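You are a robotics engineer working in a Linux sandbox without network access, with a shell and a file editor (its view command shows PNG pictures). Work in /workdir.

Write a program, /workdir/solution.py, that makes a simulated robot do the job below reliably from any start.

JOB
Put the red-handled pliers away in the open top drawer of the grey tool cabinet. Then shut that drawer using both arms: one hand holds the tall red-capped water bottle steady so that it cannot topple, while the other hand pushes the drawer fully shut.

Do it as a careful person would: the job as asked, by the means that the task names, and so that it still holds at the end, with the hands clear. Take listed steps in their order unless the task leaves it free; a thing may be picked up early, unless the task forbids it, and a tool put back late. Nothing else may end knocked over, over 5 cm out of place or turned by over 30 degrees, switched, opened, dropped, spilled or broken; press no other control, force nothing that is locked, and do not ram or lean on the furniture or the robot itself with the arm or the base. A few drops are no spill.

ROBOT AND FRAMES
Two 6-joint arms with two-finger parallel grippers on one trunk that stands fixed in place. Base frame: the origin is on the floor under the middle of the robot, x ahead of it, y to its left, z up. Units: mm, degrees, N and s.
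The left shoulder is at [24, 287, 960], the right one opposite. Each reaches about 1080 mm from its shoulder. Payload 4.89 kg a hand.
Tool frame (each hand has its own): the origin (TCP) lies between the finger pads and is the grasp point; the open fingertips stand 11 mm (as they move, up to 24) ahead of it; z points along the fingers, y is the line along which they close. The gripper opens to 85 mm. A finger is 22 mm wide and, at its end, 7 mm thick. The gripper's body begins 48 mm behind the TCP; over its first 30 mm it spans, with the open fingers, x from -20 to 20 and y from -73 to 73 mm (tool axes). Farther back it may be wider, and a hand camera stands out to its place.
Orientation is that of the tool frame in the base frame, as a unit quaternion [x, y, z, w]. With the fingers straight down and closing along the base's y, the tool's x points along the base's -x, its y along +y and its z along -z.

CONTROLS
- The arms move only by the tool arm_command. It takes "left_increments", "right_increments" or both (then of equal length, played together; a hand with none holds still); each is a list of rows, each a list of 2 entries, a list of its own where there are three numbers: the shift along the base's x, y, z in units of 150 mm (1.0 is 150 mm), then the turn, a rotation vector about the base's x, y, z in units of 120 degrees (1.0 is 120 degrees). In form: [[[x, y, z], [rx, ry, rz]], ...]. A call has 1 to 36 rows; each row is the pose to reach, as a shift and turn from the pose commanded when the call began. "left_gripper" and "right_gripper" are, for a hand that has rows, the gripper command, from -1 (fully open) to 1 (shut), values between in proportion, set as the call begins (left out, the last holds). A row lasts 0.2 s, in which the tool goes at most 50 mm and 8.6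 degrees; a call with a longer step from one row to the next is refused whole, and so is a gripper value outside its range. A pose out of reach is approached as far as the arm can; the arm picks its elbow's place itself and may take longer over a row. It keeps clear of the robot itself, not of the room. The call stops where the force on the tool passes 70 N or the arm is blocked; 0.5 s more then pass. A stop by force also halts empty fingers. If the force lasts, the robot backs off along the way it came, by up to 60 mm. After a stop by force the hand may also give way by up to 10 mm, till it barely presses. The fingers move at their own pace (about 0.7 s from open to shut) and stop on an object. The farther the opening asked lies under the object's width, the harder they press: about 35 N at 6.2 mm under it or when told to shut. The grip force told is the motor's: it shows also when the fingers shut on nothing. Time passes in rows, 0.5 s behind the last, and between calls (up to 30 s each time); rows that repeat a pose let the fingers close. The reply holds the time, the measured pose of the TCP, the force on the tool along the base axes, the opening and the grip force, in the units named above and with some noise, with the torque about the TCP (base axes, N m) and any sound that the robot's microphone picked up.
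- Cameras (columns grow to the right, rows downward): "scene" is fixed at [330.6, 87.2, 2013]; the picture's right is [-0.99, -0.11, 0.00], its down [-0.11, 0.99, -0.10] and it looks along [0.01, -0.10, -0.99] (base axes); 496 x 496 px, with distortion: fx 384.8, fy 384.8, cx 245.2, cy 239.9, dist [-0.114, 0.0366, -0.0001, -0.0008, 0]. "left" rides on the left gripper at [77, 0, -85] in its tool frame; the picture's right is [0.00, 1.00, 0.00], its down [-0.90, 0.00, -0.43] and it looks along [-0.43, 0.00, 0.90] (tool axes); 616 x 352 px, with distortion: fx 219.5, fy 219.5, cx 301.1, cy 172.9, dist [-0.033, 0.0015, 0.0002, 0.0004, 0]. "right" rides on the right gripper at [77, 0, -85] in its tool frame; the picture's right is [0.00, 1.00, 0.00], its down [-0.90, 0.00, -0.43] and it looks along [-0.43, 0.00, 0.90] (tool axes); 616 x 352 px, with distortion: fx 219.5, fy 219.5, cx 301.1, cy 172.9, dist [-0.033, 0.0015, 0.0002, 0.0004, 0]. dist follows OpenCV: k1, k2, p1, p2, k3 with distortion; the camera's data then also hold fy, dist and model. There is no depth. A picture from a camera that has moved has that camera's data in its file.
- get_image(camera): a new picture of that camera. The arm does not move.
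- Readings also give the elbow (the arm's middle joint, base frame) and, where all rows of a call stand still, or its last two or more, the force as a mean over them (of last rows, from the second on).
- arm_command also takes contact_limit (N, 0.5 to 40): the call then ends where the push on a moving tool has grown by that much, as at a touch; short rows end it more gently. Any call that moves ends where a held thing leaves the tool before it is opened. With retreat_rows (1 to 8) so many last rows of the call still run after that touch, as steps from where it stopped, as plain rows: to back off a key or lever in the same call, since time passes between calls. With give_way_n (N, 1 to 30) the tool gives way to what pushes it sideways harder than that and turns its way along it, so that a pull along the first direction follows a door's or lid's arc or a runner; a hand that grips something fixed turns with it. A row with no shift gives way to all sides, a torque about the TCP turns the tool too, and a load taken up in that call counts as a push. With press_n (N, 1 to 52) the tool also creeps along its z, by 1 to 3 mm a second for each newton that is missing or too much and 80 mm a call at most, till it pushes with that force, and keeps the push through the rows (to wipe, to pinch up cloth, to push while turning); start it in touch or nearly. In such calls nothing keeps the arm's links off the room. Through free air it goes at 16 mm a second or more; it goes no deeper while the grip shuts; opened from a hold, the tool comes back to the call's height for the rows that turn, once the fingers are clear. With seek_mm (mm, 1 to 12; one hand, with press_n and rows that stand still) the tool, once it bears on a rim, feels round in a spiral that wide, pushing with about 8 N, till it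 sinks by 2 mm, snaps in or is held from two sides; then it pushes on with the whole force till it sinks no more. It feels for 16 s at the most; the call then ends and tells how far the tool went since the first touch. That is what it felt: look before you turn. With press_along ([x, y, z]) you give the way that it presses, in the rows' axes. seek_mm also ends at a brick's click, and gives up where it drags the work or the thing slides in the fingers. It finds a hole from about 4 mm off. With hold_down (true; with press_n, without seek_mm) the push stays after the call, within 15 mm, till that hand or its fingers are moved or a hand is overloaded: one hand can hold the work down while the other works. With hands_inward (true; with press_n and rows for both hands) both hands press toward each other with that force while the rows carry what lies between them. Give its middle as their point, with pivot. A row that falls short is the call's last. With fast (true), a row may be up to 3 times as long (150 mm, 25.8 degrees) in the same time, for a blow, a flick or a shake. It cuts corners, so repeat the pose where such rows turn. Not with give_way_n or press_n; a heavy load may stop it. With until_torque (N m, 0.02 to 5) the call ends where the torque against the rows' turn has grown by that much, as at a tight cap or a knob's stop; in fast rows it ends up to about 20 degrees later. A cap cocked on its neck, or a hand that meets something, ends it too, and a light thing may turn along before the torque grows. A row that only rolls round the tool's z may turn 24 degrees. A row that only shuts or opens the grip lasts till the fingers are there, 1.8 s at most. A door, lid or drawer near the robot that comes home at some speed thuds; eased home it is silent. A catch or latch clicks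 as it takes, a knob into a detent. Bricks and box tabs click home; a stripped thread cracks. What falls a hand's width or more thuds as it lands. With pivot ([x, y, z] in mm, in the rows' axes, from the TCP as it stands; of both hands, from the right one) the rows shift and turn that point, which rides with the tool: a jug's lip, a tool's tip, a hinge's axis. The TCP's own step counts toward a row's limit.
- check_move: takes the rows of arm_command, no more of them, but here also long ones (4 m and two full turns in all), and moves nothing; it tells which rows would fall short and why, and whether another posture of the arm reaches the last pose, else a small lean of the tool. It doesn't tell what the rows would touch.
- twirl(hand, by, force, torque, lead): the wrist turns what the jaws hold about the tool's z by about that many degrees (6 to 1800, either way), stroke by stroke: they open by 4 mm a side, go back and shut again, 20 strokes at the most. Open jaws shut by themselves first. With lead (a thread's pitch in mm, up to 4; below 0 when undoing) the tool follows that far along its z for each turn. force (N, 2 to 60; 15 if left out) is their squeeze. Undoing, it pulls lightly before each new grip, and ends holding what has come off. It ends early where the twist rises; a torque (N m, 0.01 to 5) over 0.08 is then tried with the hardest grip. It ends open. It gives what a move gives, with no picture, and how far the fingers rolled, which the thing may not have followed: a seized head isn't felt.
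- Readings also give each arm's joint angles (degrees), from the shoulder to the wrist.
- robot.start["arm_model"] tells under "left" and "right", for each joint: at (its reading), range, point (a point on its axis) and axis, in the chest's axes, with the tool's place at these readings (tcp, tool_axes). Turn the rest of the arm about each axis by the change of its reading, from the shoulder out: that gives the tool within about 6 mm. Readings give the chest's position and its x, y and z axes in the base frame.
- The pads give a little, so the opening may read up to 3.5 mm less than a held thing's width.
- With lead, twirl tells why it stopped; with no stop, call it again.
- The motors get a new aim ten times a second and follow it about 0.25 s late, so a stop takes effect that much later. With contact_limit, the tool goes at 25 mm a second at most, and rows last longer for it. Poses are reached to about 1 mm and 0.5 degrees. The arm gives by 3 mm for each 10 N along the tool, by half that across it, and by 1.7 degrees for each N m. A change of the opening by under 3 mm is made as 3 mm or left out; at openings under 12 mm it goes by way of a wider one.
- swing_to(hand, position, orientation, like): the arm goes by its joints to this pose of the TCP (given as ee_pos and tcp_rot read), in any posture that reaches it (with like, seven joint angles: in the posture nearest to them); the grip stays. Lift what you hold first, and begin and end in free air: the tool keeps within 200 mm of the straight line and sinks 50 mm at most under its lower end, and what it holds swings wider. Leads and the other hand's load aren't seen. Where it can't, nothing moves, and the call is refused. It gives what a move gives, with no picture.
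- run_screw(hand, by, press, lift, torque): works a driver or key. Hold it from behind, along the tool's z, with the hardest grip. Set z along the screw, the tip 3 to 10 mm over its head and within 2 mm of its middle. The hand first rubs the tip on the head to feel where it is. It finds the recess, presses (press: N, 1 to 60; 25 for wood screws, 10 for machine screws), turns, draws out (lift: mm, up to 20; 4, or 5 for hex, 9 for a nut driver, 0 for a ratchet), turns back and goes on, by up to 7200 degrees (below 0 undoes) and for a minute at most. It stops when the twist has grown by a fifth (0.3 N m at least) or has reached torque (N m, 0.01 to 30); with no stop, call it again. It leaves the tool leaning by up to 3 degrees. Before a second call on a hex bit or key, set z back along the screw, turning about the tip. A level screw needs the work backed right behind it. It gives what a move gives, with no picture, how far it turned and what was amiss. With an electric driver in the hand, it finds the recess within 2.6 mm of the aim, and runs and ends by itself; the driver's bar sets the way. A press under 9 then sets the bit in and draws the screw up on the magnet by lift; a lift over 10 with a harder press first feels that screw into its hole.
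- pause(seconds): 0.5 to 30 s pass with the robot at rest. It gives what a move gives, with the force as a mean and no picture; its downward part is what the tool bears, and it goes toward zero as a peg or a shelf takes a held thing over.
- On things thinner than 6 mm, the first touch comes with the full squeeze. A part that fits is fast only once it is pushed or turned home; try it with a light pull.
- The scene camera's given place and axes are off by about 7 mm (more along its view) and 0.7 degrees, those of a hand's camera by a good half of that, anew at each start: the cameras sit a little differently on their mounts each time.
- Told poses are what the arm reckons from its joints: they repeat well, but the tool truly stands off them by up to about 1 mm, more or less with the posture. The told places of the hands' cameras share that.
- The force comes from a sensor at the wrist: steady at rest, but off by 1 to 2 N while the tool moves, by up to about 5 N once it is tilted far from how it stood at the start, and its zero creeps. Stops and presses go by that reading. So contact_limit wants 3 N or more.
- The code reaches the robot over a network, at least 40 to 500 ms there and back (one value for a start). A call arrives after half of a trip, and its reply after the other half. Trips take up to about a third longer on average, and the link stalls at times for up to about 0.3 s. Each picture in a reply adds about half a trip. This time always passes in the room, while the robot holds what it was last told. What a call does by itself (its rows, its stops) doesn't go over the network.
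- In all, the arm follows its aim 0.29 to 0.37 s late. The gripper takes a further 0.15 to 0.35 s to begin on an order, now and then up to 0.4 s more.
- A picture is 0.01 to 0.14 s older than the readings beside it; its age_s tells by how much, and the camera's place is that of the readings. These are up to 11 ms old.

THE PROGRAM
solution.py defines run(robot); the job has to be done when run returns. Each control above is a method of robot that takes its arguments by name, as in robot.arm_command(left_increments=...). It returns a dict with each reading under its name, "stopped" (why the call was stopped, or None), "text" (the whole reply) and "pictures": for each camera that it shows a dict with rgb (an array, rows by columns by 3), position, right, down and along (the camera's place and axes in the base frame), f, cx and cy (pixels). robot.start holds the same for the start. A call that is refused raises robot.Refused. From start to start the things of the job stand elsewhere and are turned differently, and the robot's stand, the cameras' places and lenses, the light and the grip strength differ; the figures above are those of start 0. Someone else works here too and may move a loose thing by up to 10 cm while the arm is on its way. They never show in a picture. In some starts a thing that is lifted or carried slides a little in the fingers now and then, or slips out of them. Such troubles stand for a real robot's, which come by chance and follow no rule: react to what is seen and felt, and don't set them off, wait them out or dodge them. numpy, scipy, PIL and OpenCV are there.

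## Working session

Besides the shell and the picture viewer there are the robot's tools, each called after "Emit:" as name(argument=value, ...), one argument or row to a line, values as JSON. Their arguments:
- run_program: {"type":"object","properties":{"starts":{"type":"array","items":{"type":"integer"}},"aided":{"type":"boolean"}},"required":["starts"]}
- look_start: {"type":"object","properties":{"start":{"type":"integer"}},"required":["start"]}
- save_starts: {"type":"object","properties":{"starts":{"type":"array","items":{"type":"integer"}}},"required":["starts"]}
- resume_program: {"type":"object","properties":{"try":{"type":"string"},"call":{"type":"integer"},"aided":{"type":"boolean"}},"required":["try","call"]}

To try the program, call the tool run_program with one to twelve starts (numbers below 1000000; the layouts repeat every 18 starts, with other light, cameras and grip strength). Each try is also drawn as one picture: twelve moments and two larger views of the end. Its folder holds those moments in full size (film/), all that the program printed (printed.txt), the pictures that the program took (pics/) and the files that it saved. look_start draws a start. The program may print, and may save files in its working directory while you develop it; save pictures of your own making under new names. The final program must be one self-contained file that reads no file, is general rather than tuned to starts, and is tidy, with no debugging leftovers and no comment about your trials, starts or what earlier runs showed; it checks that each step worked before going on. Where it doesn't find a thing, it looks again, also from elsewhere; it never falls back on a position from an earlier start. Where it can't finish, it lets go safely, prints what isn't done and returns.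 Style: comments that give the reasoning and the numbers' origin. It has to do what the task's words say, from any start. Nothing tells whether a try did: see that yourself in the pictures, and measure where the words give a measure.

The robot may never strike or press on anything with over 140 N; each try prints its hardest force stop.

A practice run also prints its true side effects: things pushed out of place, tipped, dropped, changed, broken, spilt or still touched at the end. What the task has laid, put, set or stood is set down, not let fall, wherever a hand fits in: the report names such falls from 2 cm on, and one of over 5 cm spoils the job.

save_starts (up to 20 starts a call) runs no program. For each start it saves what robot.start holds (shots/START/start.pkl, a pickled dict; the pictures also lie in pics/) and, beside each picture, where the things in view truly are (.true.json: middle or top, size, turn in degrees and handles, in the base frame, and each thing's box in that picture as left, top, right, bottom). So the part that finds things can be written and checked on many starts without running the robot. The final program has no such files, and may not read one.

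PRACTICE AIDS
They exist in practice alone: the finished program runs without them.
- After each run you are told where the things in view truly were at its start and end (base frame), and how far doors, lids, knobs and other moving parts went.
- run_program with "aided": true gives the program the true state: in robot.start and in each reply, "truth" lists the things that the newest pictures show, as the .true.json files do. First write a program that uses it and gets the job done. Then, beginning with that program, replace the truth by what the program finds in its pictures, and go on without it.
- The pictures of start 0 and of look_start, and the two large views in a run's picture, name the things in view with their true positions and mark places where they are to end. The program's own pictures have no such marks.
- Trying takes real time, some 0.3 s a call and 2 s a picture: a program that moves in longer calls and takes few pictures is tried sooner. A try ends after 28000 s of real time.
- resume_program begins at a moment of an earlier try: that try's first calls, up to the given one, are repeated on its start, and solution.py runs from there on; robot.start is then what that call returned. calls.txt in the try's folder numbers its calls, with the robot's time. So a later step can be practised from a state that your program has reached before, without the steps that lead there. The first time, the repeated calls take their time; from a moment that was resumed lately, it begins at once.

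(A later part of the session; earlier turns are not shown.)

```bash
cd /workdir; cat src/40_see* src/50_drive*
```

```text
# ---------------------------------------------------------------------------------------------------------------
# Seeing
# ---------------------------------------------------------------------------------------------------------------

class View:
    """One picture. `fix` corrects the camera's stated place: a shift and a turn in the camera's own axes."""

    def __init__(self, camera, picture, fix):
        self.camera, self.picture, self.fix = camera, picture, fix
        self.axes = Rotation.from_matrix([picture["right"], picture["down"], picture["along"]]).as_matrix()
        self.rgb = cv2.GaussianBlur(np.asarray(picture["rgb"], np.float32), (0, 0), 0.6)
        self.grey = self.rgb.mean(-1)
        self.black = np.percentile(self.grey, 8)           # the mat and the drawer fill more than that share
        r, g, b = np.moveaxis(self.rgb, -1, 0)
        # Red plastic has 0.6 to 0.7 of its red in excess, wood and colour casts under 0.2.
        self.red = np.clip(((r - np.maximum(g, b)) / (r + 25) - 0.22) / 0.25, 0, 1)
        # Paint, steel and paper are at least three times as bright as the mat, whatever the exposure.
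        self.pale = np.clip((self.rgb.min(-1) - 1.6 * self.black - 14) / (1.2 * self.black + 12), 0, 1)

    def eye(self):
        return np.asarray(self.picture["position"]) + self.fix[:3] @ self.axes

    def pixels(self, points, fix=None):
        """(column, row) of points in the base frame; far outside the picture for those behind the camera."""
        fix, picture = self.fix if fix is None else fix, self.picture
        local = ((points - picture["position"]) @ self.axes.T - fix[:3]) @ Rotation.from_rotvec(fix[3:]).as_matrix()
        depth = np.maximum(local[..., 2], 1e-3)
        x, y = np.clip(local[..., 0] / depth, -9, 9), np.clip(local[..., 1] / depth, -9, 9)
        k1, k2, p1, p2, k3 = picture["dist"]
        r2 = x * x + y * y
        scale = 1 + r2 * (k1 + r2 * (k2 + r2 * k3))
        x, y = x * scale + 2 * p1 * x * y + p2 * (r2 + 2 * x * x), y * scale + p1 * (r2 + 2 * y * y) + 2 * p2 * x * y
        return np.stack([picture["f"] * x + picture["cx"], picture["fy"] * y + picture["cy"]], -1)

    def on_level(self, pixel, z):
        """Where the ray through a pixel meets the height z; None if it does not, or too flatly to tell."""
        picture = self.picture
        lens = np.array([[picture["f"], 0, picture["cx"]], [0, picture["fy"], picture["cy"]], [0, 0, 1]])
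        x, y = cv2.undistortPoints(np.array([[pixel]], float), lens, np.asarray(picture["dist"], float))[0, 0]
        ray = Rotation.from_rotvec(self.fix[3:]).apply([x, y, 1]) @ self.axes
        rise = z - self.eye()[2]
        return self.eye() + ray * rise / ray[2] if ray[2] * np.sign(rise) > 0.08 * norm(ray) else None


def sample(image, pixels, outside=0.0):
    """Interpolated values of an image at an array of pixels."""
    return map_coordinates(image, [pixels[..., 1], pixels[..., 0]], order=1, cval=outside)


def search(view, frame, z, u_range, v_range, step, yaws, pattern):
    """Where on a level, within a rectangle of `frame`, a flat pattern fits best: (score, Place).

    The pattern is a list of (image, points, weight); the score is the weighted sum of the images' means there.
    """
    pad = int(max(norm(points).max() for _, points, _ in pattern) / step) + 1
    us, vs = (np.arange(low - pad * step, high + pad * step, step) for low, high in (u_range, v_range))
    pixels = view.pixels(frame.to_base(np.stack(np.broadcast_arrays(us[:, None], vs, z), -1)))
    levels = {id(image): cv2.GaussianBlur(sample(image, pixels), (0, 0), 0.7) for image, _, _ in pattern}
    best = (-np.inf, None)
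    for yaw, turn in zip(yaws, about(2, yaws)[:, :2, :2]):
        kernels = {key: np.zeros((2 * pad + 1, 2 * pad + 1), np.float32) for key in levels}
        for image, points, weight in pattern:
            cells = np.round(points @ turn.T / step).astype(int) + pad
            np.add.at(kernels[id(image)], tuple(cells.T), weight / len(points))
        score = sum(cv2.matchTemplate(levels[key], kernels[key], cv2.TM_CCORR) for key in levels)
        i, j = np.unravel_index(np.argmax(score), score.shape)
        if score[i, j] > best[0]:
            best = (score[i, j], Place(*frame.to_base([us[i + pad], vs[j + pad], 0])[:2], frame.yaw + yaw))
    return best


def outline(half_u, half_v, step=8.0):
    """Points round a rectangle."""
    us, vs = np.arange(-half_u, half_u, step), np.arange(-half_v, half_v, step)
    side = np.r_[np.c_[us, np.full(len(us), -half_v)], np.c_[np.full(len(vs), half_u), vs]]
    return np.r_[side, -side]


def find_cabinet(view):
    """The top's place, roughly, as a dark rectangle in a pale rim. Its drawer faces the robot."""
    rim = cv2.dilate(view.pale, np.ones((5, 5)))
    inner = np.concatenate([outline(TOP_U - inset, TOP_V - inset, 16) for inset in (28, 45, 100, 170)])
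    pattern = [(rim, outline(TOP_U - RIM / 2, TOP_V - RIM / 2), 1.0), (view.pale, inner, -1.5)]
    return search(view, Place(0, 0), RIM_Z, (450, 1150), (-550, 550), 6.0, rad(np.arange(-80, 81, 2.5)), pattern)[1]


def find_drawer(views, cabinet):
    """How far the drawer stands out, to a few mm: its front and pull are a pale band, and all behind it is dark."""
    us = np.arange(PULL_OUT - DRAWER_TRAVEL - 10, FRONT_IN + 10, 2.0)
    points = np.stack(np.broadcast_arrays(us[:, None], np.linspace(-PULL_V + 30, PULL_V - 30, 27), FRONT_Z), -1)
    pale = np.mean([sample(view.pale, view.pixels(cabinet.to_base(points)), 0.5).mean(1) for view in views], 0) - 0.5

    def score(out):
        band = (us > PULL_OUT - out) & (us < FRONT_IN - out)
        inside = (us > FRONT_IN - out) & (us < -TOP_U)
        return pale[band].sum() - pale[inside].sum()
    return max(np.arange(0.0, DRAWER_TRAVEL, 2), key=score)


def pliers_pattern(view):
    """One half of the pliers: a red sleeve with nothing red round it, and pale steel on a dark ground.

    Each entry is (image, points, weight, height). The sleeve's sides show at its middle height; its ends and the
    steel show at their top, which matters when the camera looks flatly along the pliers.
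    """
    def handle(xs, offsets):
        xs, offsets = grid(xs, offsets)
        return np.c_[xs, np.interp(xs, HANDLE_X, HANDLE_Y) + offsets]
    rear, front = HANDLE_X[[0, -1]]
    sleeve = np.arange(rear + 4, front - 2, 7)
    steel = [(-26, 11), (-20, 9), (-8, 5), (0, 7), (8, -6), (16, -8), (24, -7), (32, -6), (JAW_X - 4, -4)]
    ground = [(-22, 19), (0, 20), (12, -20), (24, -19), (36, -16), (JAW_X + 5, -4), (JAW_X + 9, -4)]
    # The sleeve's ends are small, but they alone fix the place along the pliers, so they get a weight of their own.
    return [(view.red, handle(sleeve, [-4, 0, 4]), 0.55, HANDLE_RADIUS),
            (view.red, handle(sleeve, [-11.5, 11.5]), -0.55, HANDLE_RADIUS),
            (view.red, handle([rear + 3, front - 3], [-3, 0, 3]), 0.15, STEEL_TOP),
            (view.red, np.r_[handle([rear - 3, front + 3], [-3, 0, 3]), steel], -0.35, STEEL_TOP),
            (view.pale, steel, 0.3, STEEL_TOP), (view.pale, ground, -0.3, STEEL_TOP)]


def find_pliers(view, world):
    """The pliers on the top or in the drawer: (score up to 1, Pliers)."""
    half = pliers_pattern(view)

    def misfit(values, floor):
        """Values are x, y, yaw and spread. What lies outside the picture does not count, up to a half."""
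        place, total = Place(*values[:3]), 0.0
        for image, points, weight, height in half:
            points = both_halves(points, values[3])
            seen = sample(image, view.pixels(place.to_base(np.c_[points, np.full(len(points), floor + height)])), np.nan)
            total -= weight * np.nansum(seen) / max(np.sum(~np.isnan(seen)), len(seen) / 2)
        return total

    areas = [(MAT_Z, (-TOP_U, TOP_U), (-TOP_V, TOP_V))]
    if world.drawer > INSIDE_SHOWS:
        areas.append((FLOOR_Z, (FRONT_IN - world.drawer, -TOP_U + 40), (-DRAWER_V, DRAWER_V)))
    starts = []
    for (floor, us, vs), spread in product(areas, rad([0, 9, 18, 27])):
        pattern = [(image, both_halves(points, spread), weight) for image, points, weight, _ in half]
        score, place = search(view, world.cabinet, floor + HANDLE_RADIUS, us, vs, 3.0, rad(np.arange(0, 360, 5)), pattern)
        starts.append((score, np.array([place.x, place.y, place.yaw, spread]), floor))
    fits = []
    for _, values, floor in sorted(starts, key=lambda start: -start[0])[:3]:
        simplex = values + np.r_[np.zeros((1, 4)), np.diag([3, 3, 0.04, 0.06])]
        fit = minimize(misfit, values, (floor,), "Nelder-Mead",
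                       options={"initial_simplex": simplex, "xatol": 0.1, "fatol": 1e-3})
        fits.append((-fit.fun, Pliers(Place(*fit.x[:3]), floor, max(fit.x[3], 0.0))))
    return max(fits, key=lambda fit: fit[0])


def find_marker(view, world, pliers):
    """The marker pen, 135 mm long with a red cap and a white barrel, on the dark mat: (score up to 1, Place).

    A handle and the jaws of the pliers look much like it, so the pliers are blanked out.
    """
    def along(first, last, *offsets):
        return np.array(list(product(np.arange(first, last, 6.0), offsets)))
    rest = np.ones_like(view.red)
    if pliers:
        corners = both_halves([(HANDLE_X[0] - 5, 32), (HANDLE_X[3], 32), (JAW_X + 5, -12)], pliers.spread)
        corners = view.pixels(pliers.place.to_base(np.c_[corners, np.full(6, pliers.floor + HANDLE_RADIUS)]))
        cv2.fillConvexPoly(rest, cv2.convexHull(np.round(corners).astype(np.int32)), 0)
    red, pale = view.red * rest, view.pale * rest
    pattern = [(red, along(24, 64, -3, 3), 0.5), (pale, along(-54, 14, -3, 3), 0.5),
               (np.maximum(red, pale), along(-60, 64, -17, 17), -0.8)]
    return search(view, world.cabinet, MAT_Z + 9, (-TOP_U, TOP_U), (-TOP_V, TOP_V), 2.5, rad(np.arange(0, 360, 4)), pattern)


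def find_bottle(view, world):
    """The upright bottle, by the red patch that best matches its cap's outline: (overlap up to 1, Place)."""
    ring = CAP_RADIUS * unit(np.linspace(0, 2 * np.pi, 24, endpoint=False))

    def drawn(centre):
        """The cap as it would show; seen from below, the neck covers its underside."""
        top, bottom = (np.round(16 * view.pixels(centre + ring + rise * UP)).astype(np.int32)
                       for rise in (CAP_HEIGHT / 2, -CAP_HEIGHT / 2))
        mask = cv2.fillConvexPoly(np.zeros(view.red.shape, np.uint8), cv2.convexHull(np.r_[top, bottom]), 1, shift=4)
        return cv2.fillConvexPoly(mask, bottom, int(view.eye()[2] > CAP_Z), shift=4) > 0

    def on_top(pixel):
        centre = view.on_level(pixel, CAP_Z)
        inside = centre is not None and np.all(np.abs(world.cabinet.to_local(centre)[:2]) < (TOP_U, TOP_V))
        return centre if inside else None

    # Closing the mask fills the highlights on the cap's ribs.
    red = cv2.morphologyEx((view.red > 0.4).astype(np.uint8), cv2.MORPH_CLOSE, np.ones((3, 5)))
    count, labels, stats, middles = cv2.connectedComponentsWithStats(red)
    best = (0.0, None)
    for patch in np.flatnonzero(stats[1:, cv2.CC_STAT_AREA] > 25) + 1:
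        centre = on_top(middles[patch])
        # In perspective the outline's middle is not the picture of the cap's middle; two rounds settle that.
        for _ in range(2):
            shown = np.argwhere(drawn(centre))[:, ::-1] if centre is not None else ()
            centre = on_top(view.pixels(centre) + middles[patch] - shown.mean(0)) if len(shown) else None
        if centre is not None:
            model, seen = drawn(centre), labels == patch
            overlap = np.sum(model & seen) / np.sum(model | seen)
            if overlap > best[0]:
                best = (overlap, Place(*centre[:2]))
    return best


def spaced(a, b, count, toward):
    """Points along an edge, the edge's direction, and the direction to its brighter side (zero if not known)."""
    a, b = np.array(a, float), np.array(b, float)
    return np.stack([np.linspace(a, b, count), np.tile((b - a) / norm(b - a), (count, 1)), np.tile(toward, (count, 1))], 1)


# The open pads' edges in tool axes: the pale strip on the camera's side, and the rubber face's other three edges.
PAD_EDGES = np.concatenate([spaced(np.multiply(a, [1, s, 1]), np.multiply(b, [1, s, 1]), count, [0, s * bright, 0])
                            for s in (-1, 1) for a, b, count, bright in (
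    ((11, 43.6, -24), (11, 43.6, 5), 10, 1), ((11, 50, -24), (11, 50, 5), 8, 0),
    ((11, 45, -26.5), (11, 48.5, -26.5), 4, 0), ((10, 45, 9), (10, 48.5, 9), 4, 0),
    ((-11, 42.5, -18), (-11, 42.5, 5), 8, 0), ((-6, 42.5, 10.5), (6, 42.5, 10.5), 5, 0))])


def cabinet_edges(eye):
    """Dark-to-pale edges in the cabinet's frame, and for each point whether it slides with the drawer.

    The mat ends at the foot of the rim where the eye sees the rim's inner face, else behind the rim's top.
    """
    edges = []
    for axis, sign in product((0, 1), (-1, 1)):
        half = np.array([TOP_U, TOP_V, 0]) - RIM
        outward, along = sign * np.eye(3)[axis], np.eye(3)[1 - axis]
        middle = outward * half[axis] + UP * (MAT_Z + 3 if dot(eye, outward) < half[axis] else RIM_Z)
        reach = along * (half[1 - axis] - 25)
        edges.append(spaced(middle - reach, middle + reach, 24, outward))
    edges.append(spaced((FRONT_IN, -250, FRONT_Z), (FRONT_IN, 250, FRONT_Z), 16, [-1, 0, 0]))
    return np.concatenate(edges), np.repeat([0, 1], [4 * 24, 16])


def across(view, edges):
    """Pixels of edge points given in the base frame, and the edges' normals there, toward the brighter side."""
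    pixels = view.pixels(edges[:, 0])
    tangent = view.pixels(edges[:, 0] + edges[:, 1]) - pixels
    normal = tangent[:, ::-1] * [1, -1] / np.maximum(norm(tangent), 1e-9)[:, None]
    return pixels, normal * np.where(dot(normal, view.pixels(edges[:, 0] + edges[:, 2]) - pixels) < 0, -1, 1)[:, None]


def steps_at(view, pixels, normal, signed):
    """The rise in brightness across edges; the root evens out dark and bright parts. NaN outside the picture."""
    root = np.sqrt(view.grey + 4)
    rise = sample(root, pixels + normal, np.nan) - sample(root, pixels - normal, np.nan)
    return np.where(signed, rise, np.abs(rise))


def snap(view, edges, reach, dark_side=False):
    """The clearest edge within `reach` pixels of each edge point: (found, its pixel, its normal)."""
    pixels, normal = across(view, edges)
    offsets = np.arange(-reach, reach + 0.1, 0.25)
    probes = pixels[:, None] + offsets[:, None] * normal[:, None]
    rise = steps_at(view, probes, normal[:, None], edges[:, 2].any(1)[:, None])
    inside = ~np.isnan(rise).any(1)
    rise = np.nan_to_num(rise)
    if dark_side:
        rise *= 1 - np.maximum(sample(view.pale, probes - 2.5 * normal[:, None]),
                               sample(view.pale, probes - 5 * normal[:, None]))
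    best = np.argmax(rise * (1 - 0.3 * (offsets / reach) ** 2), 1)
    rows = np.arange(len(edges))
    return inside & (rise[rows, best] > 0.7) & (np.abs(offsets[best]) < reach), probes[rows, best], normal


def moved_edges(edges, axes, origin):
    return np.concatenate([edges[:, :1] @ axes.T + origin, edges[:, 1:] @ axes.T], 1)


def find_pads(view, tcp, axes):
    """The shift of a hand camera that lays the model of the open pads on their picture; tried in 1 mm steps."""
    edges = moved_edges(PAD_EDGES, axes, tcp)
    normal = across(view, edges)[1]
    shifts = np.stack(grid(np.arange(-11, 12.0), np.arange(-11, 12.0), np.arange(-24, 25.0)), -1)
    pixels = view.pixels(edges[:, 0] - (shifts @ view.axes)[:, None], np.zeros(6))
    rise = np.nan_to_num(steps_at(view, pixels, normal, edges[:, 2].any(1)))
    return shifts[np.argmax(np.clip(rise, -1.5, 1.5).mean(1))]


def fit_cabinet(views, poses, cabinet, drawer):
    """Fit the cabinet's place, the drawer and each camera's fix to the edges in the views, all at once.

    The pads tie a hand camera to its tool, whose pose is good to 1 mm; the rim ties the scene camera to those.
    `poses` holds the tool's pose for each hand view. The views' fixes are changed in place.
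    Returns the cabinet's place, the drawer, and the share of the rim's edge points that fit in each view.
    """
    cameras = sorted({view.camera for view in views})
    fixes = {view.camera: view.fix for view in views}
    # Spread of a camera's error: mostly along its view, and for a hand camera a good half of the scene camera's.
    spread = np.concatenate([np.r_[6, 6, 14, rad([0.5] * 3)] * (1 if name == "scene" else 0.55) for name in cameras])
    guess = np.r_[cabinet.x, cabinet.y, cabinet.yaw, drawer, np.concatenate([fixes[name] for name in cameras])]

    def placed(edges, slides, values):
        edges = edges.copy()
        edges[:, 0, 0] -= slides * values[3]
        return moved_edges(edges, about(2, values[2]), [values[0], values[1], 0])

    def misses(values, view, points, pixels, normal):
        return dot(view.pixels(points, values[4 + 6 * cameras.index(view.camera):][:6]) - pixels, normal)

    for reach in (14, 8, 4, 3):
        rims, pads = [], []
        for view, pose in zip(views, poses):
            edges, slides = cabinet_edges(Place(*guess[:3]).to_local(view.eye()))
            found, pixels, normal = snap(view, placed(edges, slides, guess), reach, dark_side=True)
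            found &= (slides == 0) | (drawer > INSIDE_SHOWS)
            rims.append((view, edges[found], slides[found], pixels[found], normal[found]))
            if pose:
                edges = moved_edges(PAD_EDGES, pose[1], pose[0])
                found, pixels, normal = snap(view, edges, 2)
                pads.append((view, edges[found, 0], pixels[found], normal[found]))

        def rim_misses(values):
            return [misses(values, view, placed(edges, slides, values)[:, 0], *seen) for view, edges, slides, *seen in rims]

        def residuals(values):
            # Points that miss by much more than their usual scatter belong to something else and fade out.
            def faded(miss, scatter):
                return np.sign(miss) * np.sqrt(np.log1p((miss / scatter) ** 2))
            return np.concatenate([0.5 * faded(miss, reach / 3) for miss in rim_misses(values)]
                                  + [faded(misses(values, *pad), 0.7) for pad in pads]
                                  + [values[4:] / spread, [(values[3] - drawer) / 20]])
        guess = least_squares(residuals, guess, x_scale=np.r_[5, 5, 0.01, 5, spread], max_nfev=25).x
        for i, name in enumerate(cameras):
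            fixes[name][:] = guess[4 + 6 * i:][:6]
    return Place(*guess[:3]), guess[3], [np.sum(np.abs(miss) < 1.5) / 112 for miss in rim_misses(guess)]


# ---------------------------------------------------------------------------------------------------------------
# Moving
# ---------------------------------------------------------------------------------------------------------------

SHIFT_UNIT, TURN_UNIT, MOST_ROWS = 150.0, rad(120), 36       # of arm_command
BRISK, GENTLE, CREEP = (32.0, rad(6)), (14.0, rad(3.5)), (4.0, rad(1.5))    # shift and turn for each 0.2 s row


class Body:
    """The robot's controls in terms of poses in the base frame, and its newest readings."""

    def __init__(self, robot):
        self.robot, self.readings = robot, robot.start
        self.arms = {hand: Arm(hand, robot.start) for hand in HANDS}
        self.fixes = {camera: np.zeros(6) for camera in HANDS + ("scene",)}

    def pose(self, hand):
        return (np.array(self.readings[f"{hand}_ee_pos"], float),
                Rotation.from_quat(self.readings[f"{hand}_tcp_rot"]).as_matrix())

    def joints(self, hand):
        return rad(np.delete(self.readings[f"{hand}_joint angles"], 2))     # the third reading is not a joint

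    def width(self, hand):
        return self.readings[f"{hand}_width"]

    def look(self, camera):
        return View(camera, self.robot.get_image(camera=camera)["pictures"][camera], self.fixes[camera])

    def command(self, hand, rows, **options):
        """One arm_command; returns why it stopped early, or None."""
        try:
            self.readings = self.robot.arm_command(**{f"{hand}_increments": rows}, **options)
        except self.robot.Refused as refusal:
            raise Trouble(f"a move of the {hand} arm was refused: {refusal}")
        return self.readings["stopped"]

    def grip(self, hand, opening):
        """Send the fingers to an opening and wait till they rest; returns the opening that they reach."""
        still = [[0.0] * 3, [0.0] * 3]
        self.command(hand, [still], **{f"{hand}_gripper": float(np.clip(1 - 2 * opening / FULL_OPENING, -1, 1))})
        for _ in range(4):
            before = self.width(hand)
            self.command(hand, [still])
            if abs(self.width(hand) - before) < 0.5:
                break
        return self.width(hand)

    def follow(self, hand, tcps, axes, pace, **options):
        """Go along a way of tool poses, which begins where the tool is; returns why it stopped early, or None."""
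        turns = Rotation.from_matrix(axes)
        effort = np.maximum(norm(np.diff(tcps, axis=0)) / pace[0], (turns[1:] * turns[:-1].inv()).magnitude() / pace[1])
        marks = np.r_[0, np.cumsum(effort + 1e-6)]
        # The first and last rows are shorter, for a soft start and stop; the last is repeated to let the arm settle.
        count = int(np.ceil(marks[-1])) + 2
        lengths = np.minimum(1, np.minimum(np.arange(1, count + 1), np.arange(count, 0, -1)) / 3)
        times = np.minimum(np.r_[np.cumsum(lengths) / lengths.sum(), 1] * marks[-1], marks[-1])
        tcps = np.stack([np.interp(times, marks, column) for column in np.transpose(tcps)], -1)
        turns = Slerp(marks, turns)(times)
        for rows in np.array_split(np.arange(len(times)), -(-len(times) // MOST_ROWS)):
            tcp, now = self.pose(hand)
            shifts = (tcps[rows] - tcp) / SHIFT_UNIT
            spins = (turns[rows] * Rotation.from_matrix(now).inv()).as_rotvec() / TURN_UNIT
            stopped = self.command(hand, np.stack([shifts, spins], 1).tolist(), **options)
            if stopped:
                return stopped
        # Pressing on something leaves the tool up to 10 mm short; more means that the pose was not reached.
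        return "it fell short" if norm(self.pose(hand)[0] - tcps[-1]) > 12 else None

    def straight(self, hand, *tcps, axes=None, pace=GENTLE, **options):
        """Go straight from place to place; a turn to `axes` is made on the first stretch."""
        tcp, now = self.pose(hand)
        axes = now if axes is None else axes
        return self.follow(hand, np.array([tcp, *tcps]), np.array([now] + [axes] * len(tcps)), pace, **options)
```

Emit:
run_program(
  starts=[14,15,11,9,17,12],
)

```text
start 14: the program ran to its end; ended at 98 s after 52 calls; force stops 0; side effects: none; picture: runs/011_start14/film.png
truly, at the start (base frame, mm): pliers middle [938.0, -58.0, 968.0], turned -6.0 degrees; top tool cabinet drawer inside top [655.0, -19.0, 852.0], turned -135.0 degrees; deionized water bottle middle [788.0, -306.0, 1081.0], turned 103.0 degrees; top tool cabinet drawer middle [591.0, 45.0, 872.0], slid to 250.0 (shut 0.0, open 375.0)
truly, at the end (base frame, mm): pliers middle [636.0, 50.0, 860.0], turned 36.0 degrees; top tool cabinet drawer inside top [655.0, -19.0, 852.0], turned -135.0 degrees; deionized water bottle middle [788.0, -306.0, 1081.0], turned 103.0 degrees; top tool cabinet drawer middle [591.0, 45.0, 872.0], slid to 250.0 (shut 0.0, open 375.0); lid middle [788.0, -306.0, 1195.0], turned 103.0 degrees
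truly, parts that move: top tool cabinet drawer slides from 0 (shut) to 375 (open) mm: 250 at the start, 250 to 250 on the way, 250 at the end; second tool cabinet drawer slides from 0 (shut) to 375 (open) mm: 0 at the start, 0 to 0 on the way, 0 at the end; third tool cabinet drawer slides from 0 (shut) to 375 (open) mm: 0 at the start, 0 to 0 on the way, 0 at the end; fourth tool cabinet drawer slides from 0 (shut) to 375 (open) mm: 0 at the start, 0 to 0 on the way, 0 at the end
#cab [0.99 0.88 0.9 ] 249.2
#pl scene 0.80 984 -60 -5 960 1
#grip left [-52.   0.  25.] lean 32 85.0 skew 0
#pl left 0.90 988 -53 -6 960 0
#pl left 0.89 985 -53 -5 960 0
#pl left 0.87 985 -53 -6 960 0
#width 49.2 52
#lost forced drop [-212.   93. 1030.] 0.0
#cab [0.97 0.82 0.89] 249.6
#pl scene 0.79 802 26 24 960 1
#grip right [-67.  -0.  23.] lean 8 85.0 skew 0
#pl right 0.89 805 31 25 960 0
#pl right 0.85 804 32 25 960 1
#pl right 0.73 804 34 25 960 0
#width 51.6 55
#set : the force on the tool change -0.0 51.6
#pl right 0.93 672 84 35 852 0
Done: the pliers are in the drawer, and it was shut while the bottle was held.

start 15: the program ran to its end; ended at 215 s after 99 calls; force stops 0; side effects: pliers was dropped, not set down; pliers was let fall 7 cm into its place; picture: runs/011_start15/film.png
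truly, at the start (base frame, mm): pliers middle [577.0, 188.0, 968.0], turned -14.0 degrees; top tool cabinet drawer inside top [584.0, 18.0, 852.0], turned -45.0 degrees; deionized water bottle middle [911.0, 114.0, 1081.0], turned 89.0 degrees; top tool cabinet drawer middle [521.0, -45.0, 872.0], slid to 250.0 (shut 0.0, open 375.0)
truly, at the end (base frame, mm): pliers middle [536.0, 100.0, 938.0], turned -83.0 degrees; top tool cabinet drawer inside top [584.0, 18.0, 852.0], turned -45.0 degrees; deionized water bottle middle [911.0, 114.0, 1081.0], turned 89.0 degrees; top tool cabinet drawer middle [521.0, -45.0, 872.0], slid to 250.0 (shut 0.0, open 375.0); lid middle [911.0, 114.0, 1195.0], turned 89.0 degrees; marker pen middle [771.0, 446.0, 969.0], turned 135.0 degrees
truly, parts that move: top tool cabinet drawer slides from 0 (shut) to 375 (open) mm: 250 at the start, 250 to 250 on the way, 250 at the end; second tool cabinet drawer slides from 0 (shut) to 375 (open) mm: 0 at the start, 0 to 0 on the way, 0 at the end; third tool cabinet drawer slides from 0 (shut) to 375 (open) mm: 0 at the start, 0 to 0 on the way, 0 at the end
#cab [0.98 0.91 0.85] 251.3
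#pl scene 0.66 625 183 346 960 1
#grip left [-48.  -0.  22.] lean 0 85.0 skew 0
#pl left 0.98 626 184 346 960 0
#pl left 0.90 614 239 313 960 0
#cab [0.98 0.91 0.85] 251.2
#pl scene 0.62 613 239 312 960 2
#grip left [-48.  -0.  22.] lean 0 85.0 skew 0
#pl left 0.87 613 241 311 960 1
#pl left 0.84 613 241 311 960 1
#pl left 0.76 615 243 311 960 0
#width 50.7 52
#lost stopped in row 6 (left hand): the held thing left the tool; the comman [ -78.  185. 1025.] 32.5
#cab [0.98 0.9  0.84] 251.2
#pl scene 0.62 615 243 311 960 3
#grip left [-48.  -0.  22.] lean 0 85.0 skew 0
#pl left 0.87 614 245 311 960 1
#pl left 0.83 614 245 311 960 1
#pl left 0.76 617 247 312 960 0
#width 50.7 52
#lost stopped in row 7 (left hand): the held thing left the tool; the comman [ -74.  187. 1027.] 38.1
#cab [0.98 0.9  0.84] 251.4
#pl scene 0.61 615 249 312 960 4
#grip left [-48.  -0.  22.] lean 0 85.0 skew 0
#pl left 0.87 614 251 311 960 0
#pl left 0.83 615 250 311 960 0
#pl left 0.76 615 251 310 960 1
#width 50.7 52
#lost forced drop [-220.  103. 1028.] 0.0
#cab [0.97 0.88 0.83] 251.2
#pl scene 0.40 572 77 285 852 1
#pl left 0.44 618 21 289 852 11
#pl right 0.34 570 66 278 960 5
#pl left 0.39 565 -27 286 852 0
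#pl left 0.41 528 19 285 852 0
Not done: putting the pliers into the drawer and shutting the drawer, because the pliers were not found.

start 11: the program ran to its end; ended at 97 s after 50 calls; force stops 0; side effects: pliers was dropped, not set down; pliers was let fall 15 cm into its place; picture: runs/011_start11/film.png
truly, at the start (base frame, mm): pliers middle [587.0, 208.0, 968.0], turned -107.0 degrees; top tool cabinet drawer inside top [426.0, 0.0, 852.0], turned -90.0 degrees; deionized water bottle middle [750.0, -279.0, 1081.0], turned 42.0 degrees; top tool cabinet drawer middle [336.0, 0.0, 872.0], slid to 250.0 (shut 0.0, open 375.0); lid middle [750.0, -279.0, 1195.0], turned 42.0 degrees; marker pen middle [750.0, 67.0, 969.0], turned 90.0 degrees
truly, at the end (base frame, mm): pliers middle [434.0, 121.0, 860.0], turned -120.0 degrees; top tool cabinet drawer inside top [426.0, 0.0, 852.0], turned -90.0 degrees; deionized water bottle middle [750.0, -279.0, 1081.0], turned 42.0 degrees; top tool cabinet drawer middle [336.0, 0.0, 872.0], slid to 249.9 (shut 0.0, open 375.0); marker pen middle [750.0, 67.0, 969.0], turned 90.0 degrees
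truly, parts that move: top tool cabinet drawer slides from 0 (shut) to 375 (open) mm: 250 at the start, 249.9 to 250 on the way, 249.9 at the end
#cab [0.96 0.82 0.78] 249.9
#pl scene 0.75 586 158 253 960 1
#grip left [-48.  -0.  22.] lean 0 85.0 skew 0
#pl left 0.82 582 161 252 960 0
#pl left 0.83 583 161 253 960 0
#pl left 0.83 585 160 253 960 0
#width 50.5 52
#lost forced drop [-247.   96. 1027.] 0.0
#cab [0.96 0.8  0.77] 250.0
#pl scene 0.53 404 84 242 852 12
#grip right [19. -1. 28.] lean 40 85.0 skew 0
#pl right 0.77 401 83 242 852 11
#pl right 0.83 403 84 241 852 13
#pl right 0.75 408 81 246 852 0
#width 24.9 24
#set : the force on the tool change -0.8 24.9
#pl right 0.75 404 83 241 852 0
Done: the pliers are in the drawer, and it was shut while the bottle was held.

start 9: the program ran to its end; ended at 156 s after 72 calls; force stops 0; side effects: pliers was dropped, not set down; pliers was let fall 13 cm into its place; picture: runs/011_start9/film.png
truly, at the start (base frame, mm): pliers middle [712.0, -143.0, 968.0], turned 98.0 degrees; top tool cabinet drawer inside top [619.0, -54.0, 852.0], turned -135.0 degrees; deionized water bottle middle [780.0, -444.0, 1081.0], turned 52.0 degrees; top tool cabinet drawer middle [556.0, 10.0, 872.0], slid to 250.0 (shut 0.0, open 375.0); lid middle [780.0, -444.0, 1195.0], turned 52.0 degrees
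truly, at the end (base frame, mm): pliers middle [534.0, -14.0, 860.0], turned 73.0 degrees; top tool cabinet drawer inside top [619.0, -54.0, 852.0], turned -135.0 degrees; deionized water bottle middle [780.0, -444.0, 1081.0], turned 52.0 degrees; top tool cabinet drawer middle [556.0, 10.0, 872.0], slid to 250.0 (shut 0.0, open 375.0); second tool cabinet drawer middle [733.0, -167.0, 779.0], slid to 0.0 (shut 0.0, open 375.0); third tool cabinet drawer middle [733.0, -167.0, 685.0], slid to 0.0 (shut 0.0, open 375.0)
truly, parts that move: top tool cabinet drawer slides from 0 (shut) to 375 (open) mm: 250 at the start, 250 to 250.1 on the way, 250 at the end; second tool cabinet drawer slides from 0 (shut) to 375 (open) mm: 0 at the start, 0 to 0 on the way, 0 at the end; third tool cabinet drawer slides from 0 (shut) to 375 (open) mm: 0 at the start, 0 to 0 on the way, 0 at the end; fourth tool cabinet drawer slides from 0 (shut) to 375 (open) mm: 0 at the start, 0 to 0 on the way, 0 at the end
#cab [0.97 0.88 0.89] 250.0
#pl scene 0.70 698 -99 98 960 0
#grip right [-48.  -0.  22.] lean 0 85.0 skew 0
#pl right 0.91 698 -98 98 960 0
#pl right 0.91 699 -98 98 960 0
#pl right 0.89 700 -98 97 960 1
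#width 50.8 52
#lost stopped in row 7 (right hand): the held thing left the tool; the comma [-135.   -5. 1027.] 21.6
#cab [0.97 0.88 0.89] 250.1
#pl scene 0.70 698 -103 100 960 0
#grip right [-48.  -0.  22.] lean 0 85.0 skew 0
#pl right 0.92 699 -101 99 960 0
#pl right 0.91 699 -101 99 960 1
#pl right 0.90 700 -101 99 960 1
#width 50.8 52
#lost forced drop [-2.770e+02 -1.000e+00  1.027e+03] 0.0
#cab [0.97 0.89 0.89] 250.1
#pl scene 0.72 556 27 73 852 4
#grip left [-48.  -0.  22.] lean 0 85.0 skew 0
#pl left 0.89 554 28 73 852 4
#pl left 0.87 553 28 74 852 4
#pl left 0.86 554 30 75 852 0
#width 50.8 52
#set  the force on the tool changed 1.0 50.8
#pl left 0.88 554 28 74 852 1
Done: the pliers are in the drawer, and it was shut while the bottle was held.

start 17: the program ran to its end; ended at 107 s after 50 calls; force stops 0; side effects: pliers was dropped, not set down; pliers was let fall 11 cm into its place; picture: runs/011_start17/film.png
truly, at the start (base frame, mm): pliers middle [691.0, 89.0, 968.0], turned -92.0 degrees; top tool cabinet drawer inside top [426.0, -100.0, 852.0], turned -90.0 degrees; deionized water bottle middle [674.0, -158.0, 1081.0], turned -179.0 degrees; top tool cabinet drawer middle [336.0, -100.0, 872.0], slid to 250.0 (shut 0.0, open 375.0); lid middle [674.0, -158.0, 1195.0], turned -179.0 degrees; marker pen middle [750.0, 31.0, 969.0], turned 90.0 degrees
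truly, at the end (base frame, mm): pliers middle [388.0, -3.0, 860.0], turned -80.0 degrees; top tool cabinet drawer inside top [426.0, -100.0, 852.0], turned -90.0 degrees; deionized water bottle middle [674.0, -158.0, 1081.0], turned -179.0 degrees; top tool cabinet drawer middle [336.0, -100.0, 872.0], slid to 249.8 (shut 0.0, open 375.0); lid middle [674.0, -158.0, 1195.0], turned -179.0 degrees; marker pen middle [750.0, 31.0, 969.0], turned 90.0 degrees
truly, parts that move: top tool cabinet drawer slides from 0 (shut) to 375 (open) mm: 250 at the start, 249.8 to 250 on the way, 249.8 at the end; second tool cabinet drawer slides from 0 (shut) to 375 (open) mm: 0 at the start, 0 to 0 on the way, 0 at the end; third tool cabinet drawer slides from 0 (shut) to 375 (open) mm: 0 at the start, 0 to 0 on the way, 0 at the end
#cab [0.98 0.81 0.71] 250.0
#pl scene 0.57 697 40 269 960 1
#grip left [-67.  -0.  23.] lean 8 85.0 skew 10
#pl left 0.98 697 40 268 960 0
#pl left 0.99 698 40 269 960 0
#pl left 0.99 701 42 273 960 1
#width 53.6 55
#lost forced drop [-272.  118. 1028.] 0.0
#cab [0.98 0.8  0.75] 249.8
#pl scene 0.68 405 -50 280 852 0
#grip left [-71.  -1.  26.] lean 40 85.0 skew 10
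#pl left 0.95 404 -48 280 852 0
#pl left 0.90 405 -50 280 852 0
#pl left 0.87 405 -48 280 852 0
#width 53.6 56
#set  the force on the tool changed -0.4 53.6
#pl left 0.97 405 -49 280 852 0
Done: the pliers are in the drawer, and it was shut while the bottle was held.

start 12: the program ran to its end; ended at 145 s after 72 calls; force stops 0; side effects: pliers was dropped, not set down; pliers was let fall 15 cm into its place; picture: runs/011_start12/film.png
truly, at the start (base frame, mm): pliers middle [851.0, 139.0, 968.0], turned 96.0 degrees; top tool cabinet drawer inside top [626.0, 100.0, 852.0], turned -90.0 degrees; deionized water bottle middle [762.0, -119.0, 1081.0], turned 146.0 degrees; top tool cabinet drawer middle [536.0, 100.0, 872.0], slid to 250.0 (shut 0.0, open 375.0); lid middle [762.0, -119.0, 1195.0], turned 146.0 degrees
truly, at the end (base frame, mm): pliers middle [576.0, 100.0, 860.0], turned 94.0 degrees; top tool cabinet drawer inside top [626.0, 100.0, 852.0], turned -90.0 degrees; deionized water bottle middle [762.0, -119.0, 1081.0], turned 146.0 degrees; top tool cabinet drawer middle [536.0, 100.0, 872.0], slid to 249.8 (shut 0.0, open 375.0); second tool cabinet drawer middle [786.0, 100.0, 779.0], slid to 0.0 (shut 0.0, open 375.0); lid middle [762.0, -119.0, 1195.0], turned 146.0 degrees; third tool cabinet drawer middle [786.0, 100.0, 685.0], slid to 0.0 (shut 0.0, open 375.0); marker pen middle [950.0, 181.0, 969.0], turned 90.0 degrees
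truly, parts that move: top tool cabinet drawer slides from 0 (shut) to 375 (open) mm: 250 at the start, 249.8 to 250 on the way, 249.8 at the end; second tool cabinet drawer slides from 0 (shut) to 375 (open) mm: 0 at the start, 0 to 0 on the way, 0 at the end; third tool cabinet drawer slides from 0 (shut) to 375 (open) mm: 0 at the start, 0 to 0 on the way, 0 at the end; fourth tool cabinet drawer slides from 0 (shut) to 375 (open) mm: 0 at the start, 0 to 0 on the way, 0 at the end
#cab [0.97 0.83 0.83] 250.5
#pl scene 0.75 839 183 96 960 0
#grip left [-48.  -0.  22.] lean 0 85.0 skew 0
#pl left 0.91 838 185 95 960 0
#pl left 0.91 839 185 95 960 1
#pl left 0.89 839 185 95 960 0
#width 49.9 52
#lost forced drop [-3.260e+02 -1.000e+00  1.027e+03] 0.0
#cab [0.97 0.86 0.83] 250.4
#pl scene 0.76 559 144 96 852 0
#grip left [-48.  -0.  22.] lean 0 85.0 skew 0
#pl left 0.65 558 145 95 852 0
#pl left 0.65 559 146 95 852 0
#pl left 0.62 562 146 94 852 0
#width 50.4 52
#lost stopped in row 6 (left hand): the held thing left the tool; the comman [-324.   -3.  918.] 18.9
#cab [0.97 0.84 0.83] 250.5
#pl scene 0.75 568 145 94 852 1
#grip left [-48.   1.  24.] lean 4 85.0 skew 0
#pl left 0.73 564 149 95 852 0
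#pl left 0.67 563 146 96 852 0
#pl left 0.67 563 147 95 852 1
#width 50.4 52
#set  the force on the tool changed 0.5 50.4
#pl left 0.72 565 147 95 852 0
Done: the pliers are in the drawer, and it was shut while the bottle was held.
```

View /workdir/runs/011_start15/film.png

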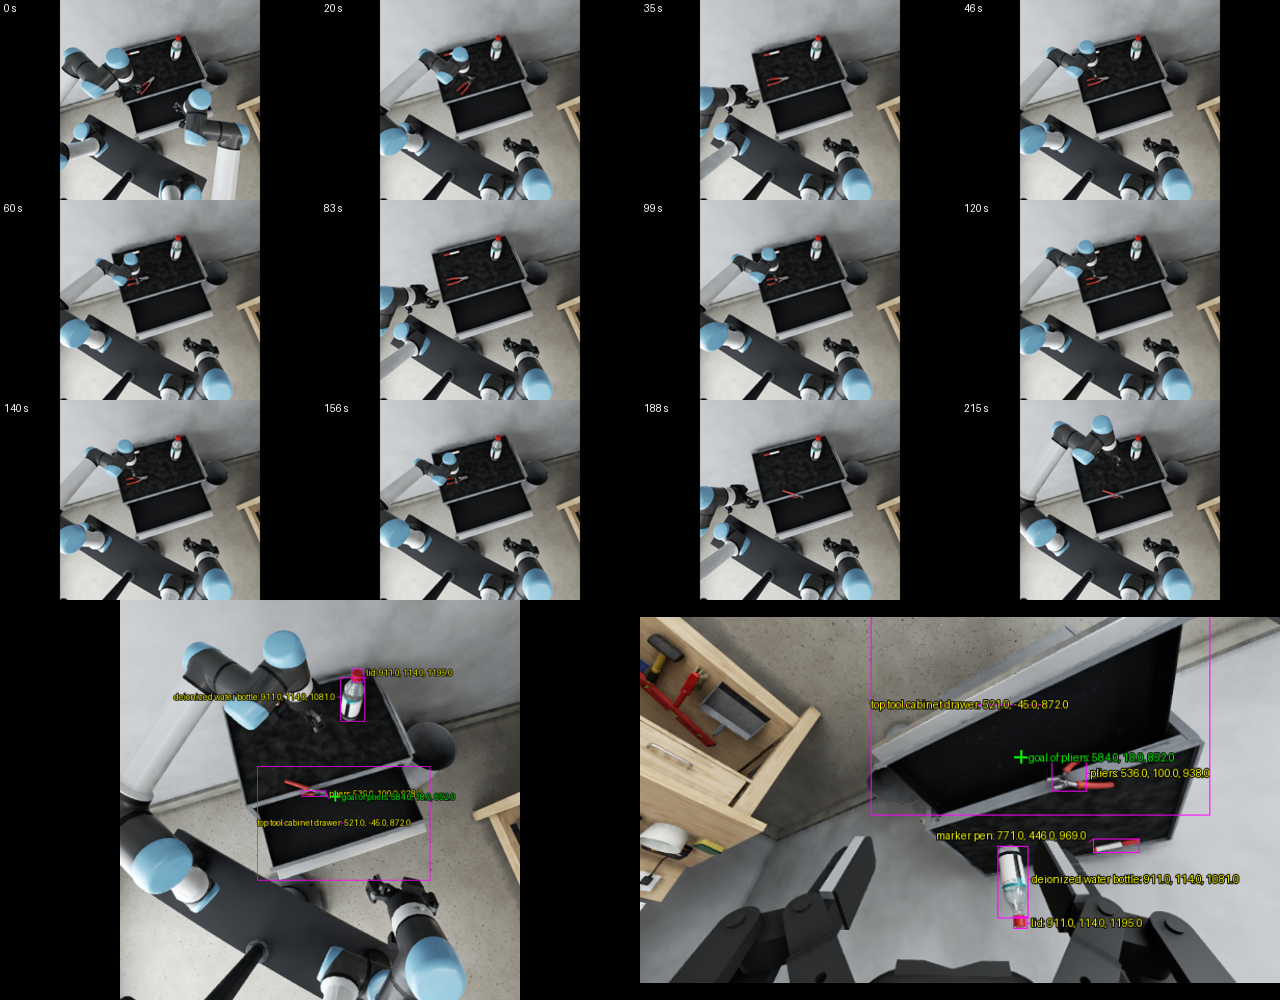

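```bash
cd /workdir; ls runs/011_start15 runs/011_start15/pics | head -60; grep -h "#lost\|left the tool" -r runs/00[5-9]*/printed.txt runs/01*/printed.txt | cut -c1-170 | head -50
```

```text
runs/011_start15:
calls.txt
film
film.png
pics
printed.txt
solution.py

runs/011_start15/pics:
000_left.json
000_left.png
000_right.json
000_right.png
000_scene.json
000_scene.png
006_scene.json
006_scene.png
007_left.json
007_left.png
008_right.json
008_right.png
011_scene.json
011_scene.png
012_left.json
012_left.png
015_scene.json
015_scene.png
016_left.json
016_left.png
020_scene.json
020_scene.png
021_left.json
021_left.png
022_right.json
022_right.png
025_scene.json
025_scene.png
026_left.json
026_left.png
029_scene.json
029_scene.png
030_left.json
030_left.png
035_left.json
035_left.png
048_scene.json
048_scene.png
049_left.json
049_left.png
050_right.json
050_right.png
053_scene.json
053_scene.png
054_left.json
054_left.png
057_scene.json
057_scene.png
058_left.json
058_left.png
063_left.json
lift stopped in row 7 (left hand): the held thing left the tool; the commanded pose is now the measured one 19.1 [-0.1, 0.0, -0.3] [0.0, -0.02, 0.0]
#carry stopped in row 10 (left hand): the held thing left the tool; the comma [-325.   83.  914.] 13.1
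#lift stopped in row 6 (left hand): the held thing left the tool; the comman 43.200000000000045 21.2
#lift stopped in row 6 (left hand): the held thing left the tool; the comman 43.69999999999993 1.2
#lift stopped in row 7 (left hand): the held thing left the tool; the comman 44.39999999999998 38.0
86.0 892.4 0.0 16.0 [0.1, 0.2, 1.1] [0.03, -0.03, 0.0] stopped in row 3 (left hand): the held thing left the tool;  []
#carry stopped in row 18 (right hand): the held thing left the tool; the comm [-147. -114. 1032.] 0.0
#carry stopped in row 10 (right hand): the held thing left the tool; the comm [-156. -121. 1032.] 0.0
#lost forced drop [-247.   96. 1027.] 0.0
#lost forced drop [-3.260e+02 -1.000e+00  1.027e+03] 0.0
#lost stopped in row 6 (left hand): the held thing left the tool; the comman [-324.   -3.  918.] 18.9
#lost forced drop [-212.   93. 1030.] 0.0
#lost stopped in row 6 (left hand): the held thing left the tool; the comman [ -78.  185. 1025.] 32.5
#lost stopped in row 7 (left hand): the held thing left the tool; the comman [ -74.  187. 1027.] 38.1
#lost forced drop [-220.  103. 1028.] 0.0
#lost forced drop [-272.  118. 1028.] 0.0
#lost stopped in row 7 (right hand): the held thing left the tool; the comma [-135.   -5. 1027.] 21.6
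#lost forced drop [-2.770e+02 -1.000e+00  1.027e+03] 0.0
```

```bash
cd /workdir; cat dev/ed.py; cat dev/tstress.py; sed -n 1,40p dev/tplan.py; cat dev/common.py
```

```text
def sub(path, old, new):
    path='/workdir/src/'+path; s=open(path).read(); assert s.count(old)==1,(path,old[:60],s.count(old)); open(path,'w').write(s.replace(old,new))
def between(path,a,b,new):
    path='/workdir/src/'+path; s=open(path).read(); assert s.count(a)==1,(a,s.count(a)); i=s.index(a); j=s.index(b,i) if b else len(s); open(path,'w').write(s[:i]+new+s[j:])
import sys,time,pickle,os
os.environ['OMP_NUM_THREADS']='1'
from tplan import *
from multiprocessing import Pool
def sample_case(k):
    i=k%18; r=np.random.default_rng(k); s,w,pl=truth(i); o=pl.to_base([41,-3.5,0])
    for _ in range(500):
        c=Place(o[0],o[1],pl.yaw).to_base([-47,0,0])+r.uniform(30,100)*unit(r.uniform(0,7)); yaw=pl.yaw+rad(r.uniform(-65,65))
        c=c+47*unit(yaw); P=Pliers(Place(c[0],c[1],yaw),MAT_Z,rad(r.choice([0,0,15,28])))
        pts=both_halves(np.r_[np.c_[HANDLE_X,HANDLE_Y],[(0,5),(20,-5),(40,0)]],P.spread); pts=P.place.to_base(np.c_[pts,0*pts[:,0]+968])
        L=w.cabinet.to_local(pts)
        if (np.abs(L[:,:2])>(TOP_U-25,TOP_V-25)).any(): continue
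        if norm(pts-w.bottle.at(968)).min()<38+8+15: continue
        e=w.marker.to_base([[-58,0,969],[58,0,969]])
        if rod_gap(pts,8,(e[0],e[1],10)).min()<10: continue
        return s,w,P
def one(k):
    s,w,pl=sample_case(k); arms={h:Arm(h,s) for h in HANDS}; Q=park(arms); P=Planner(arms,w,lambda h:Q[h])
    t=time.time(); g=P.pick(pl); t=time.time()-t
    c=pl.place.to_base([-48,0,0]); info=(k,k%18,'reach',[int(norm((c-arms[h].base)[:2])) for h in HANDS],'bottle',int(norm(c-w.bottle.at(0))),'marker',int(norm(c-w.marker.at(0))),'spread',int(np.degrees(pl.spread)),'%.1f'%t)
    if not g: return ('NOGRIP' if not P.grips(pl) else 'NOCARRY',)+info
    tcp,ax=g.pose(pl)
    try: P.travel(g.hand,arms[g.hand].joints(P.raised(g.hand,tcp,HOVER_HIGH),ax),g.opening)
    except Trouble: return ('NOWAY',)+info
    return ('ok',)+info
if __name__=='__main__':
    ks=eval(sys.argv[1])
    with Pool(2) as p: R=p.map(one,ks,1)
    for r in R:
        if r[0]!='ok': print(*r)
    print(len(R),sum(r[0]=='ok' for r in R),'max t',max(float(r[-1]) for r in R),'mean t',np.mean([float(r[-1]) for r in R]))
import sys,time
from common import load,cabframe
import json
from sol import *
MK={2:(80,255),3:(80,240),4:(0,260),5:(30,110),6:(30,160),7:(70,130),8:(85,170),9:(150,220),10:(180,160),12:(65,110),13:(70,140),14:(150,170),15:(130,160),16:(150,165)}
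def truth(i):
    s,T=load(i); C,u,v,a=cabframe(T); c=C+9*u
    cab=Place(c[0],c[1],a); b=T['deionized water bottle']['centre']
    if 'marker pen' in T: m=T['marker pen']['centre']
    else: m=C+MK[i][0]*u+MK[i][1]*v
    w=World(cab,250.,Place(b[0],b[1]),Place(m[0],m[1],a+np.pi/2))
    p=T['pliers']; yaw=rad(p['yaw'])
    o=np.array(p['centre'])+about(2,yaw)@[9,11,0]
    return s,w,Place(o[0],o[1],yaw-rad(1.5))
def park(arms):
    return {h:arms[h].joints(np.array([340,-arms[h].side*240,1290.]),tool_axes(arms[h].side*rad(15),rad(25))) for h in HANDS}
if __name__=='__main__':
  for i in range(18):
    s,w,pl=truth(i); arms={h:Arm(h,s) for h in HANDS}; Q=park(arms)
    P=Planner(arms,w,lambda h:Q[h])
    if i==0: print(np.degrees(Q['left']),vars(arms['left']),P.gaps('left',Q['left'][None],85))
    t=time.time(); g=P.pick(pl,MAT_Z); t1=time.time()-t
    if g:
        tcp,ax=g.pose(pl,MAT_Z); q=arms[g.hand].joints(tcp,ax); way,wa,end=P.carry(g,P.raised(g.hand,tcp,HOVER_LOW),ax)
        z=g.axes[:,2]; y=g.axes[:,1]
        t=time.time(); P.travel(g.hand,arms[g.hand].joints(P.raised(g.hand,tcp,HOVER_HIGH),ax),g.opening); t3=time.time()-t
        print(i,g.hand,'open',g.opening,'w',g.width.round(),'lean %.0f side %.0f skew %.0f'%(np.degrees(np.arcsin(np.hypot(z[0],z[1]))),np.degrees(np.arcsin(y[2])),np.degrees(np.arcsin(y[0]))),'q3 %.0f'%np.degrees(q[2]),P.gaps(g.hand,q[None],g.opening)[0].round(),'end',w.cabinet.to_local(end).round(),'%.1fs %.1fs'%(t1,t3))
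    else: print(i,'NO PICK',t1)
    t=time.time(); h,ax=P.hold_and_push(); t2=time.time()-t
    q=arms[h].joints(P.hold_way(w.bottle,ax,[3])[0],ax); c,home,pax=P.push(OTHER[h],q)
    print('      hold',h,np.degrees(q).round(),P.gaps(h,q[None],85,holding=True)[0].round(),'push %.1f'%c,w.cabinet.to_local(home).round(),'%.1fs'%t2)
import json,pickle,numpy as np,cv2
def load(i):
    s=pickle.load(open(f'/workdir/shots/{i}/start.pkl','rb'))
    T={}
    for c in ['scene','left','right']:
        for t in json.load(open(f'/workdir/shots/{i}/pics/000_{c}.true.json'))['things']: T[t['name']]=t
    return s,T
def cabframe(T):
    d=T['top tool cabinet drawer inside']; a=np.radians(d['yaw']+90)
    u=np.array([np.cos(a),np.sin(a),0]); v=np.array([-np.sin(a),np.cos(a),0])
    C=np.array([*d['top'][:2],0])+T['top tool cabinet drawer']['now']*u
    return C,u,v,a
def proj(p,P):
    P=np.asarray(P,float)-np.asarray(p['position'])
    z=P@np.asarray(p['along']); x=P@np.asarray(p['right'])/z; y=P@np.asarray(p['down'])/z
    k1,k2,p1,p2,k3=p['dist']; r=x*x+y*y; s=1+k1*r+k2*r*r+k3*r**3
    xd=x*s+2*p1*x*y+p2*(r+2*x*x); yd=y*s+p1*(r+2*y*y)+2*p2*x*y
    return np.stack([p['f']*xd+p['cx'],p['fy']*yd+p['cy']],-1)
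def rect(p,C,u,v,z,ur,vr,res=1.0):
    U,V=np.meshgrid(np.arange(ur[1],ur[0],-res),np.arange(vr[1],vr[0],-res),indexing='ij')
    P=C+U[...,None]*u+V[...,None]*v+np.array([0,0,z])
    m=proj(p,P).astype(np.float32)
    return cv2.remap(p['rgb'],m[...,0],m[...,1],cv2.INTER_CUBIC)
def loadpic(path):
    p=json.load(open(path+'.json')); p={k:(np.array(v) if isinstance(v,list) else v) for k,v in p.items()}
    p['rgb']=cv2.imread(path+'.png')[...,::-1].copy(); return p
```

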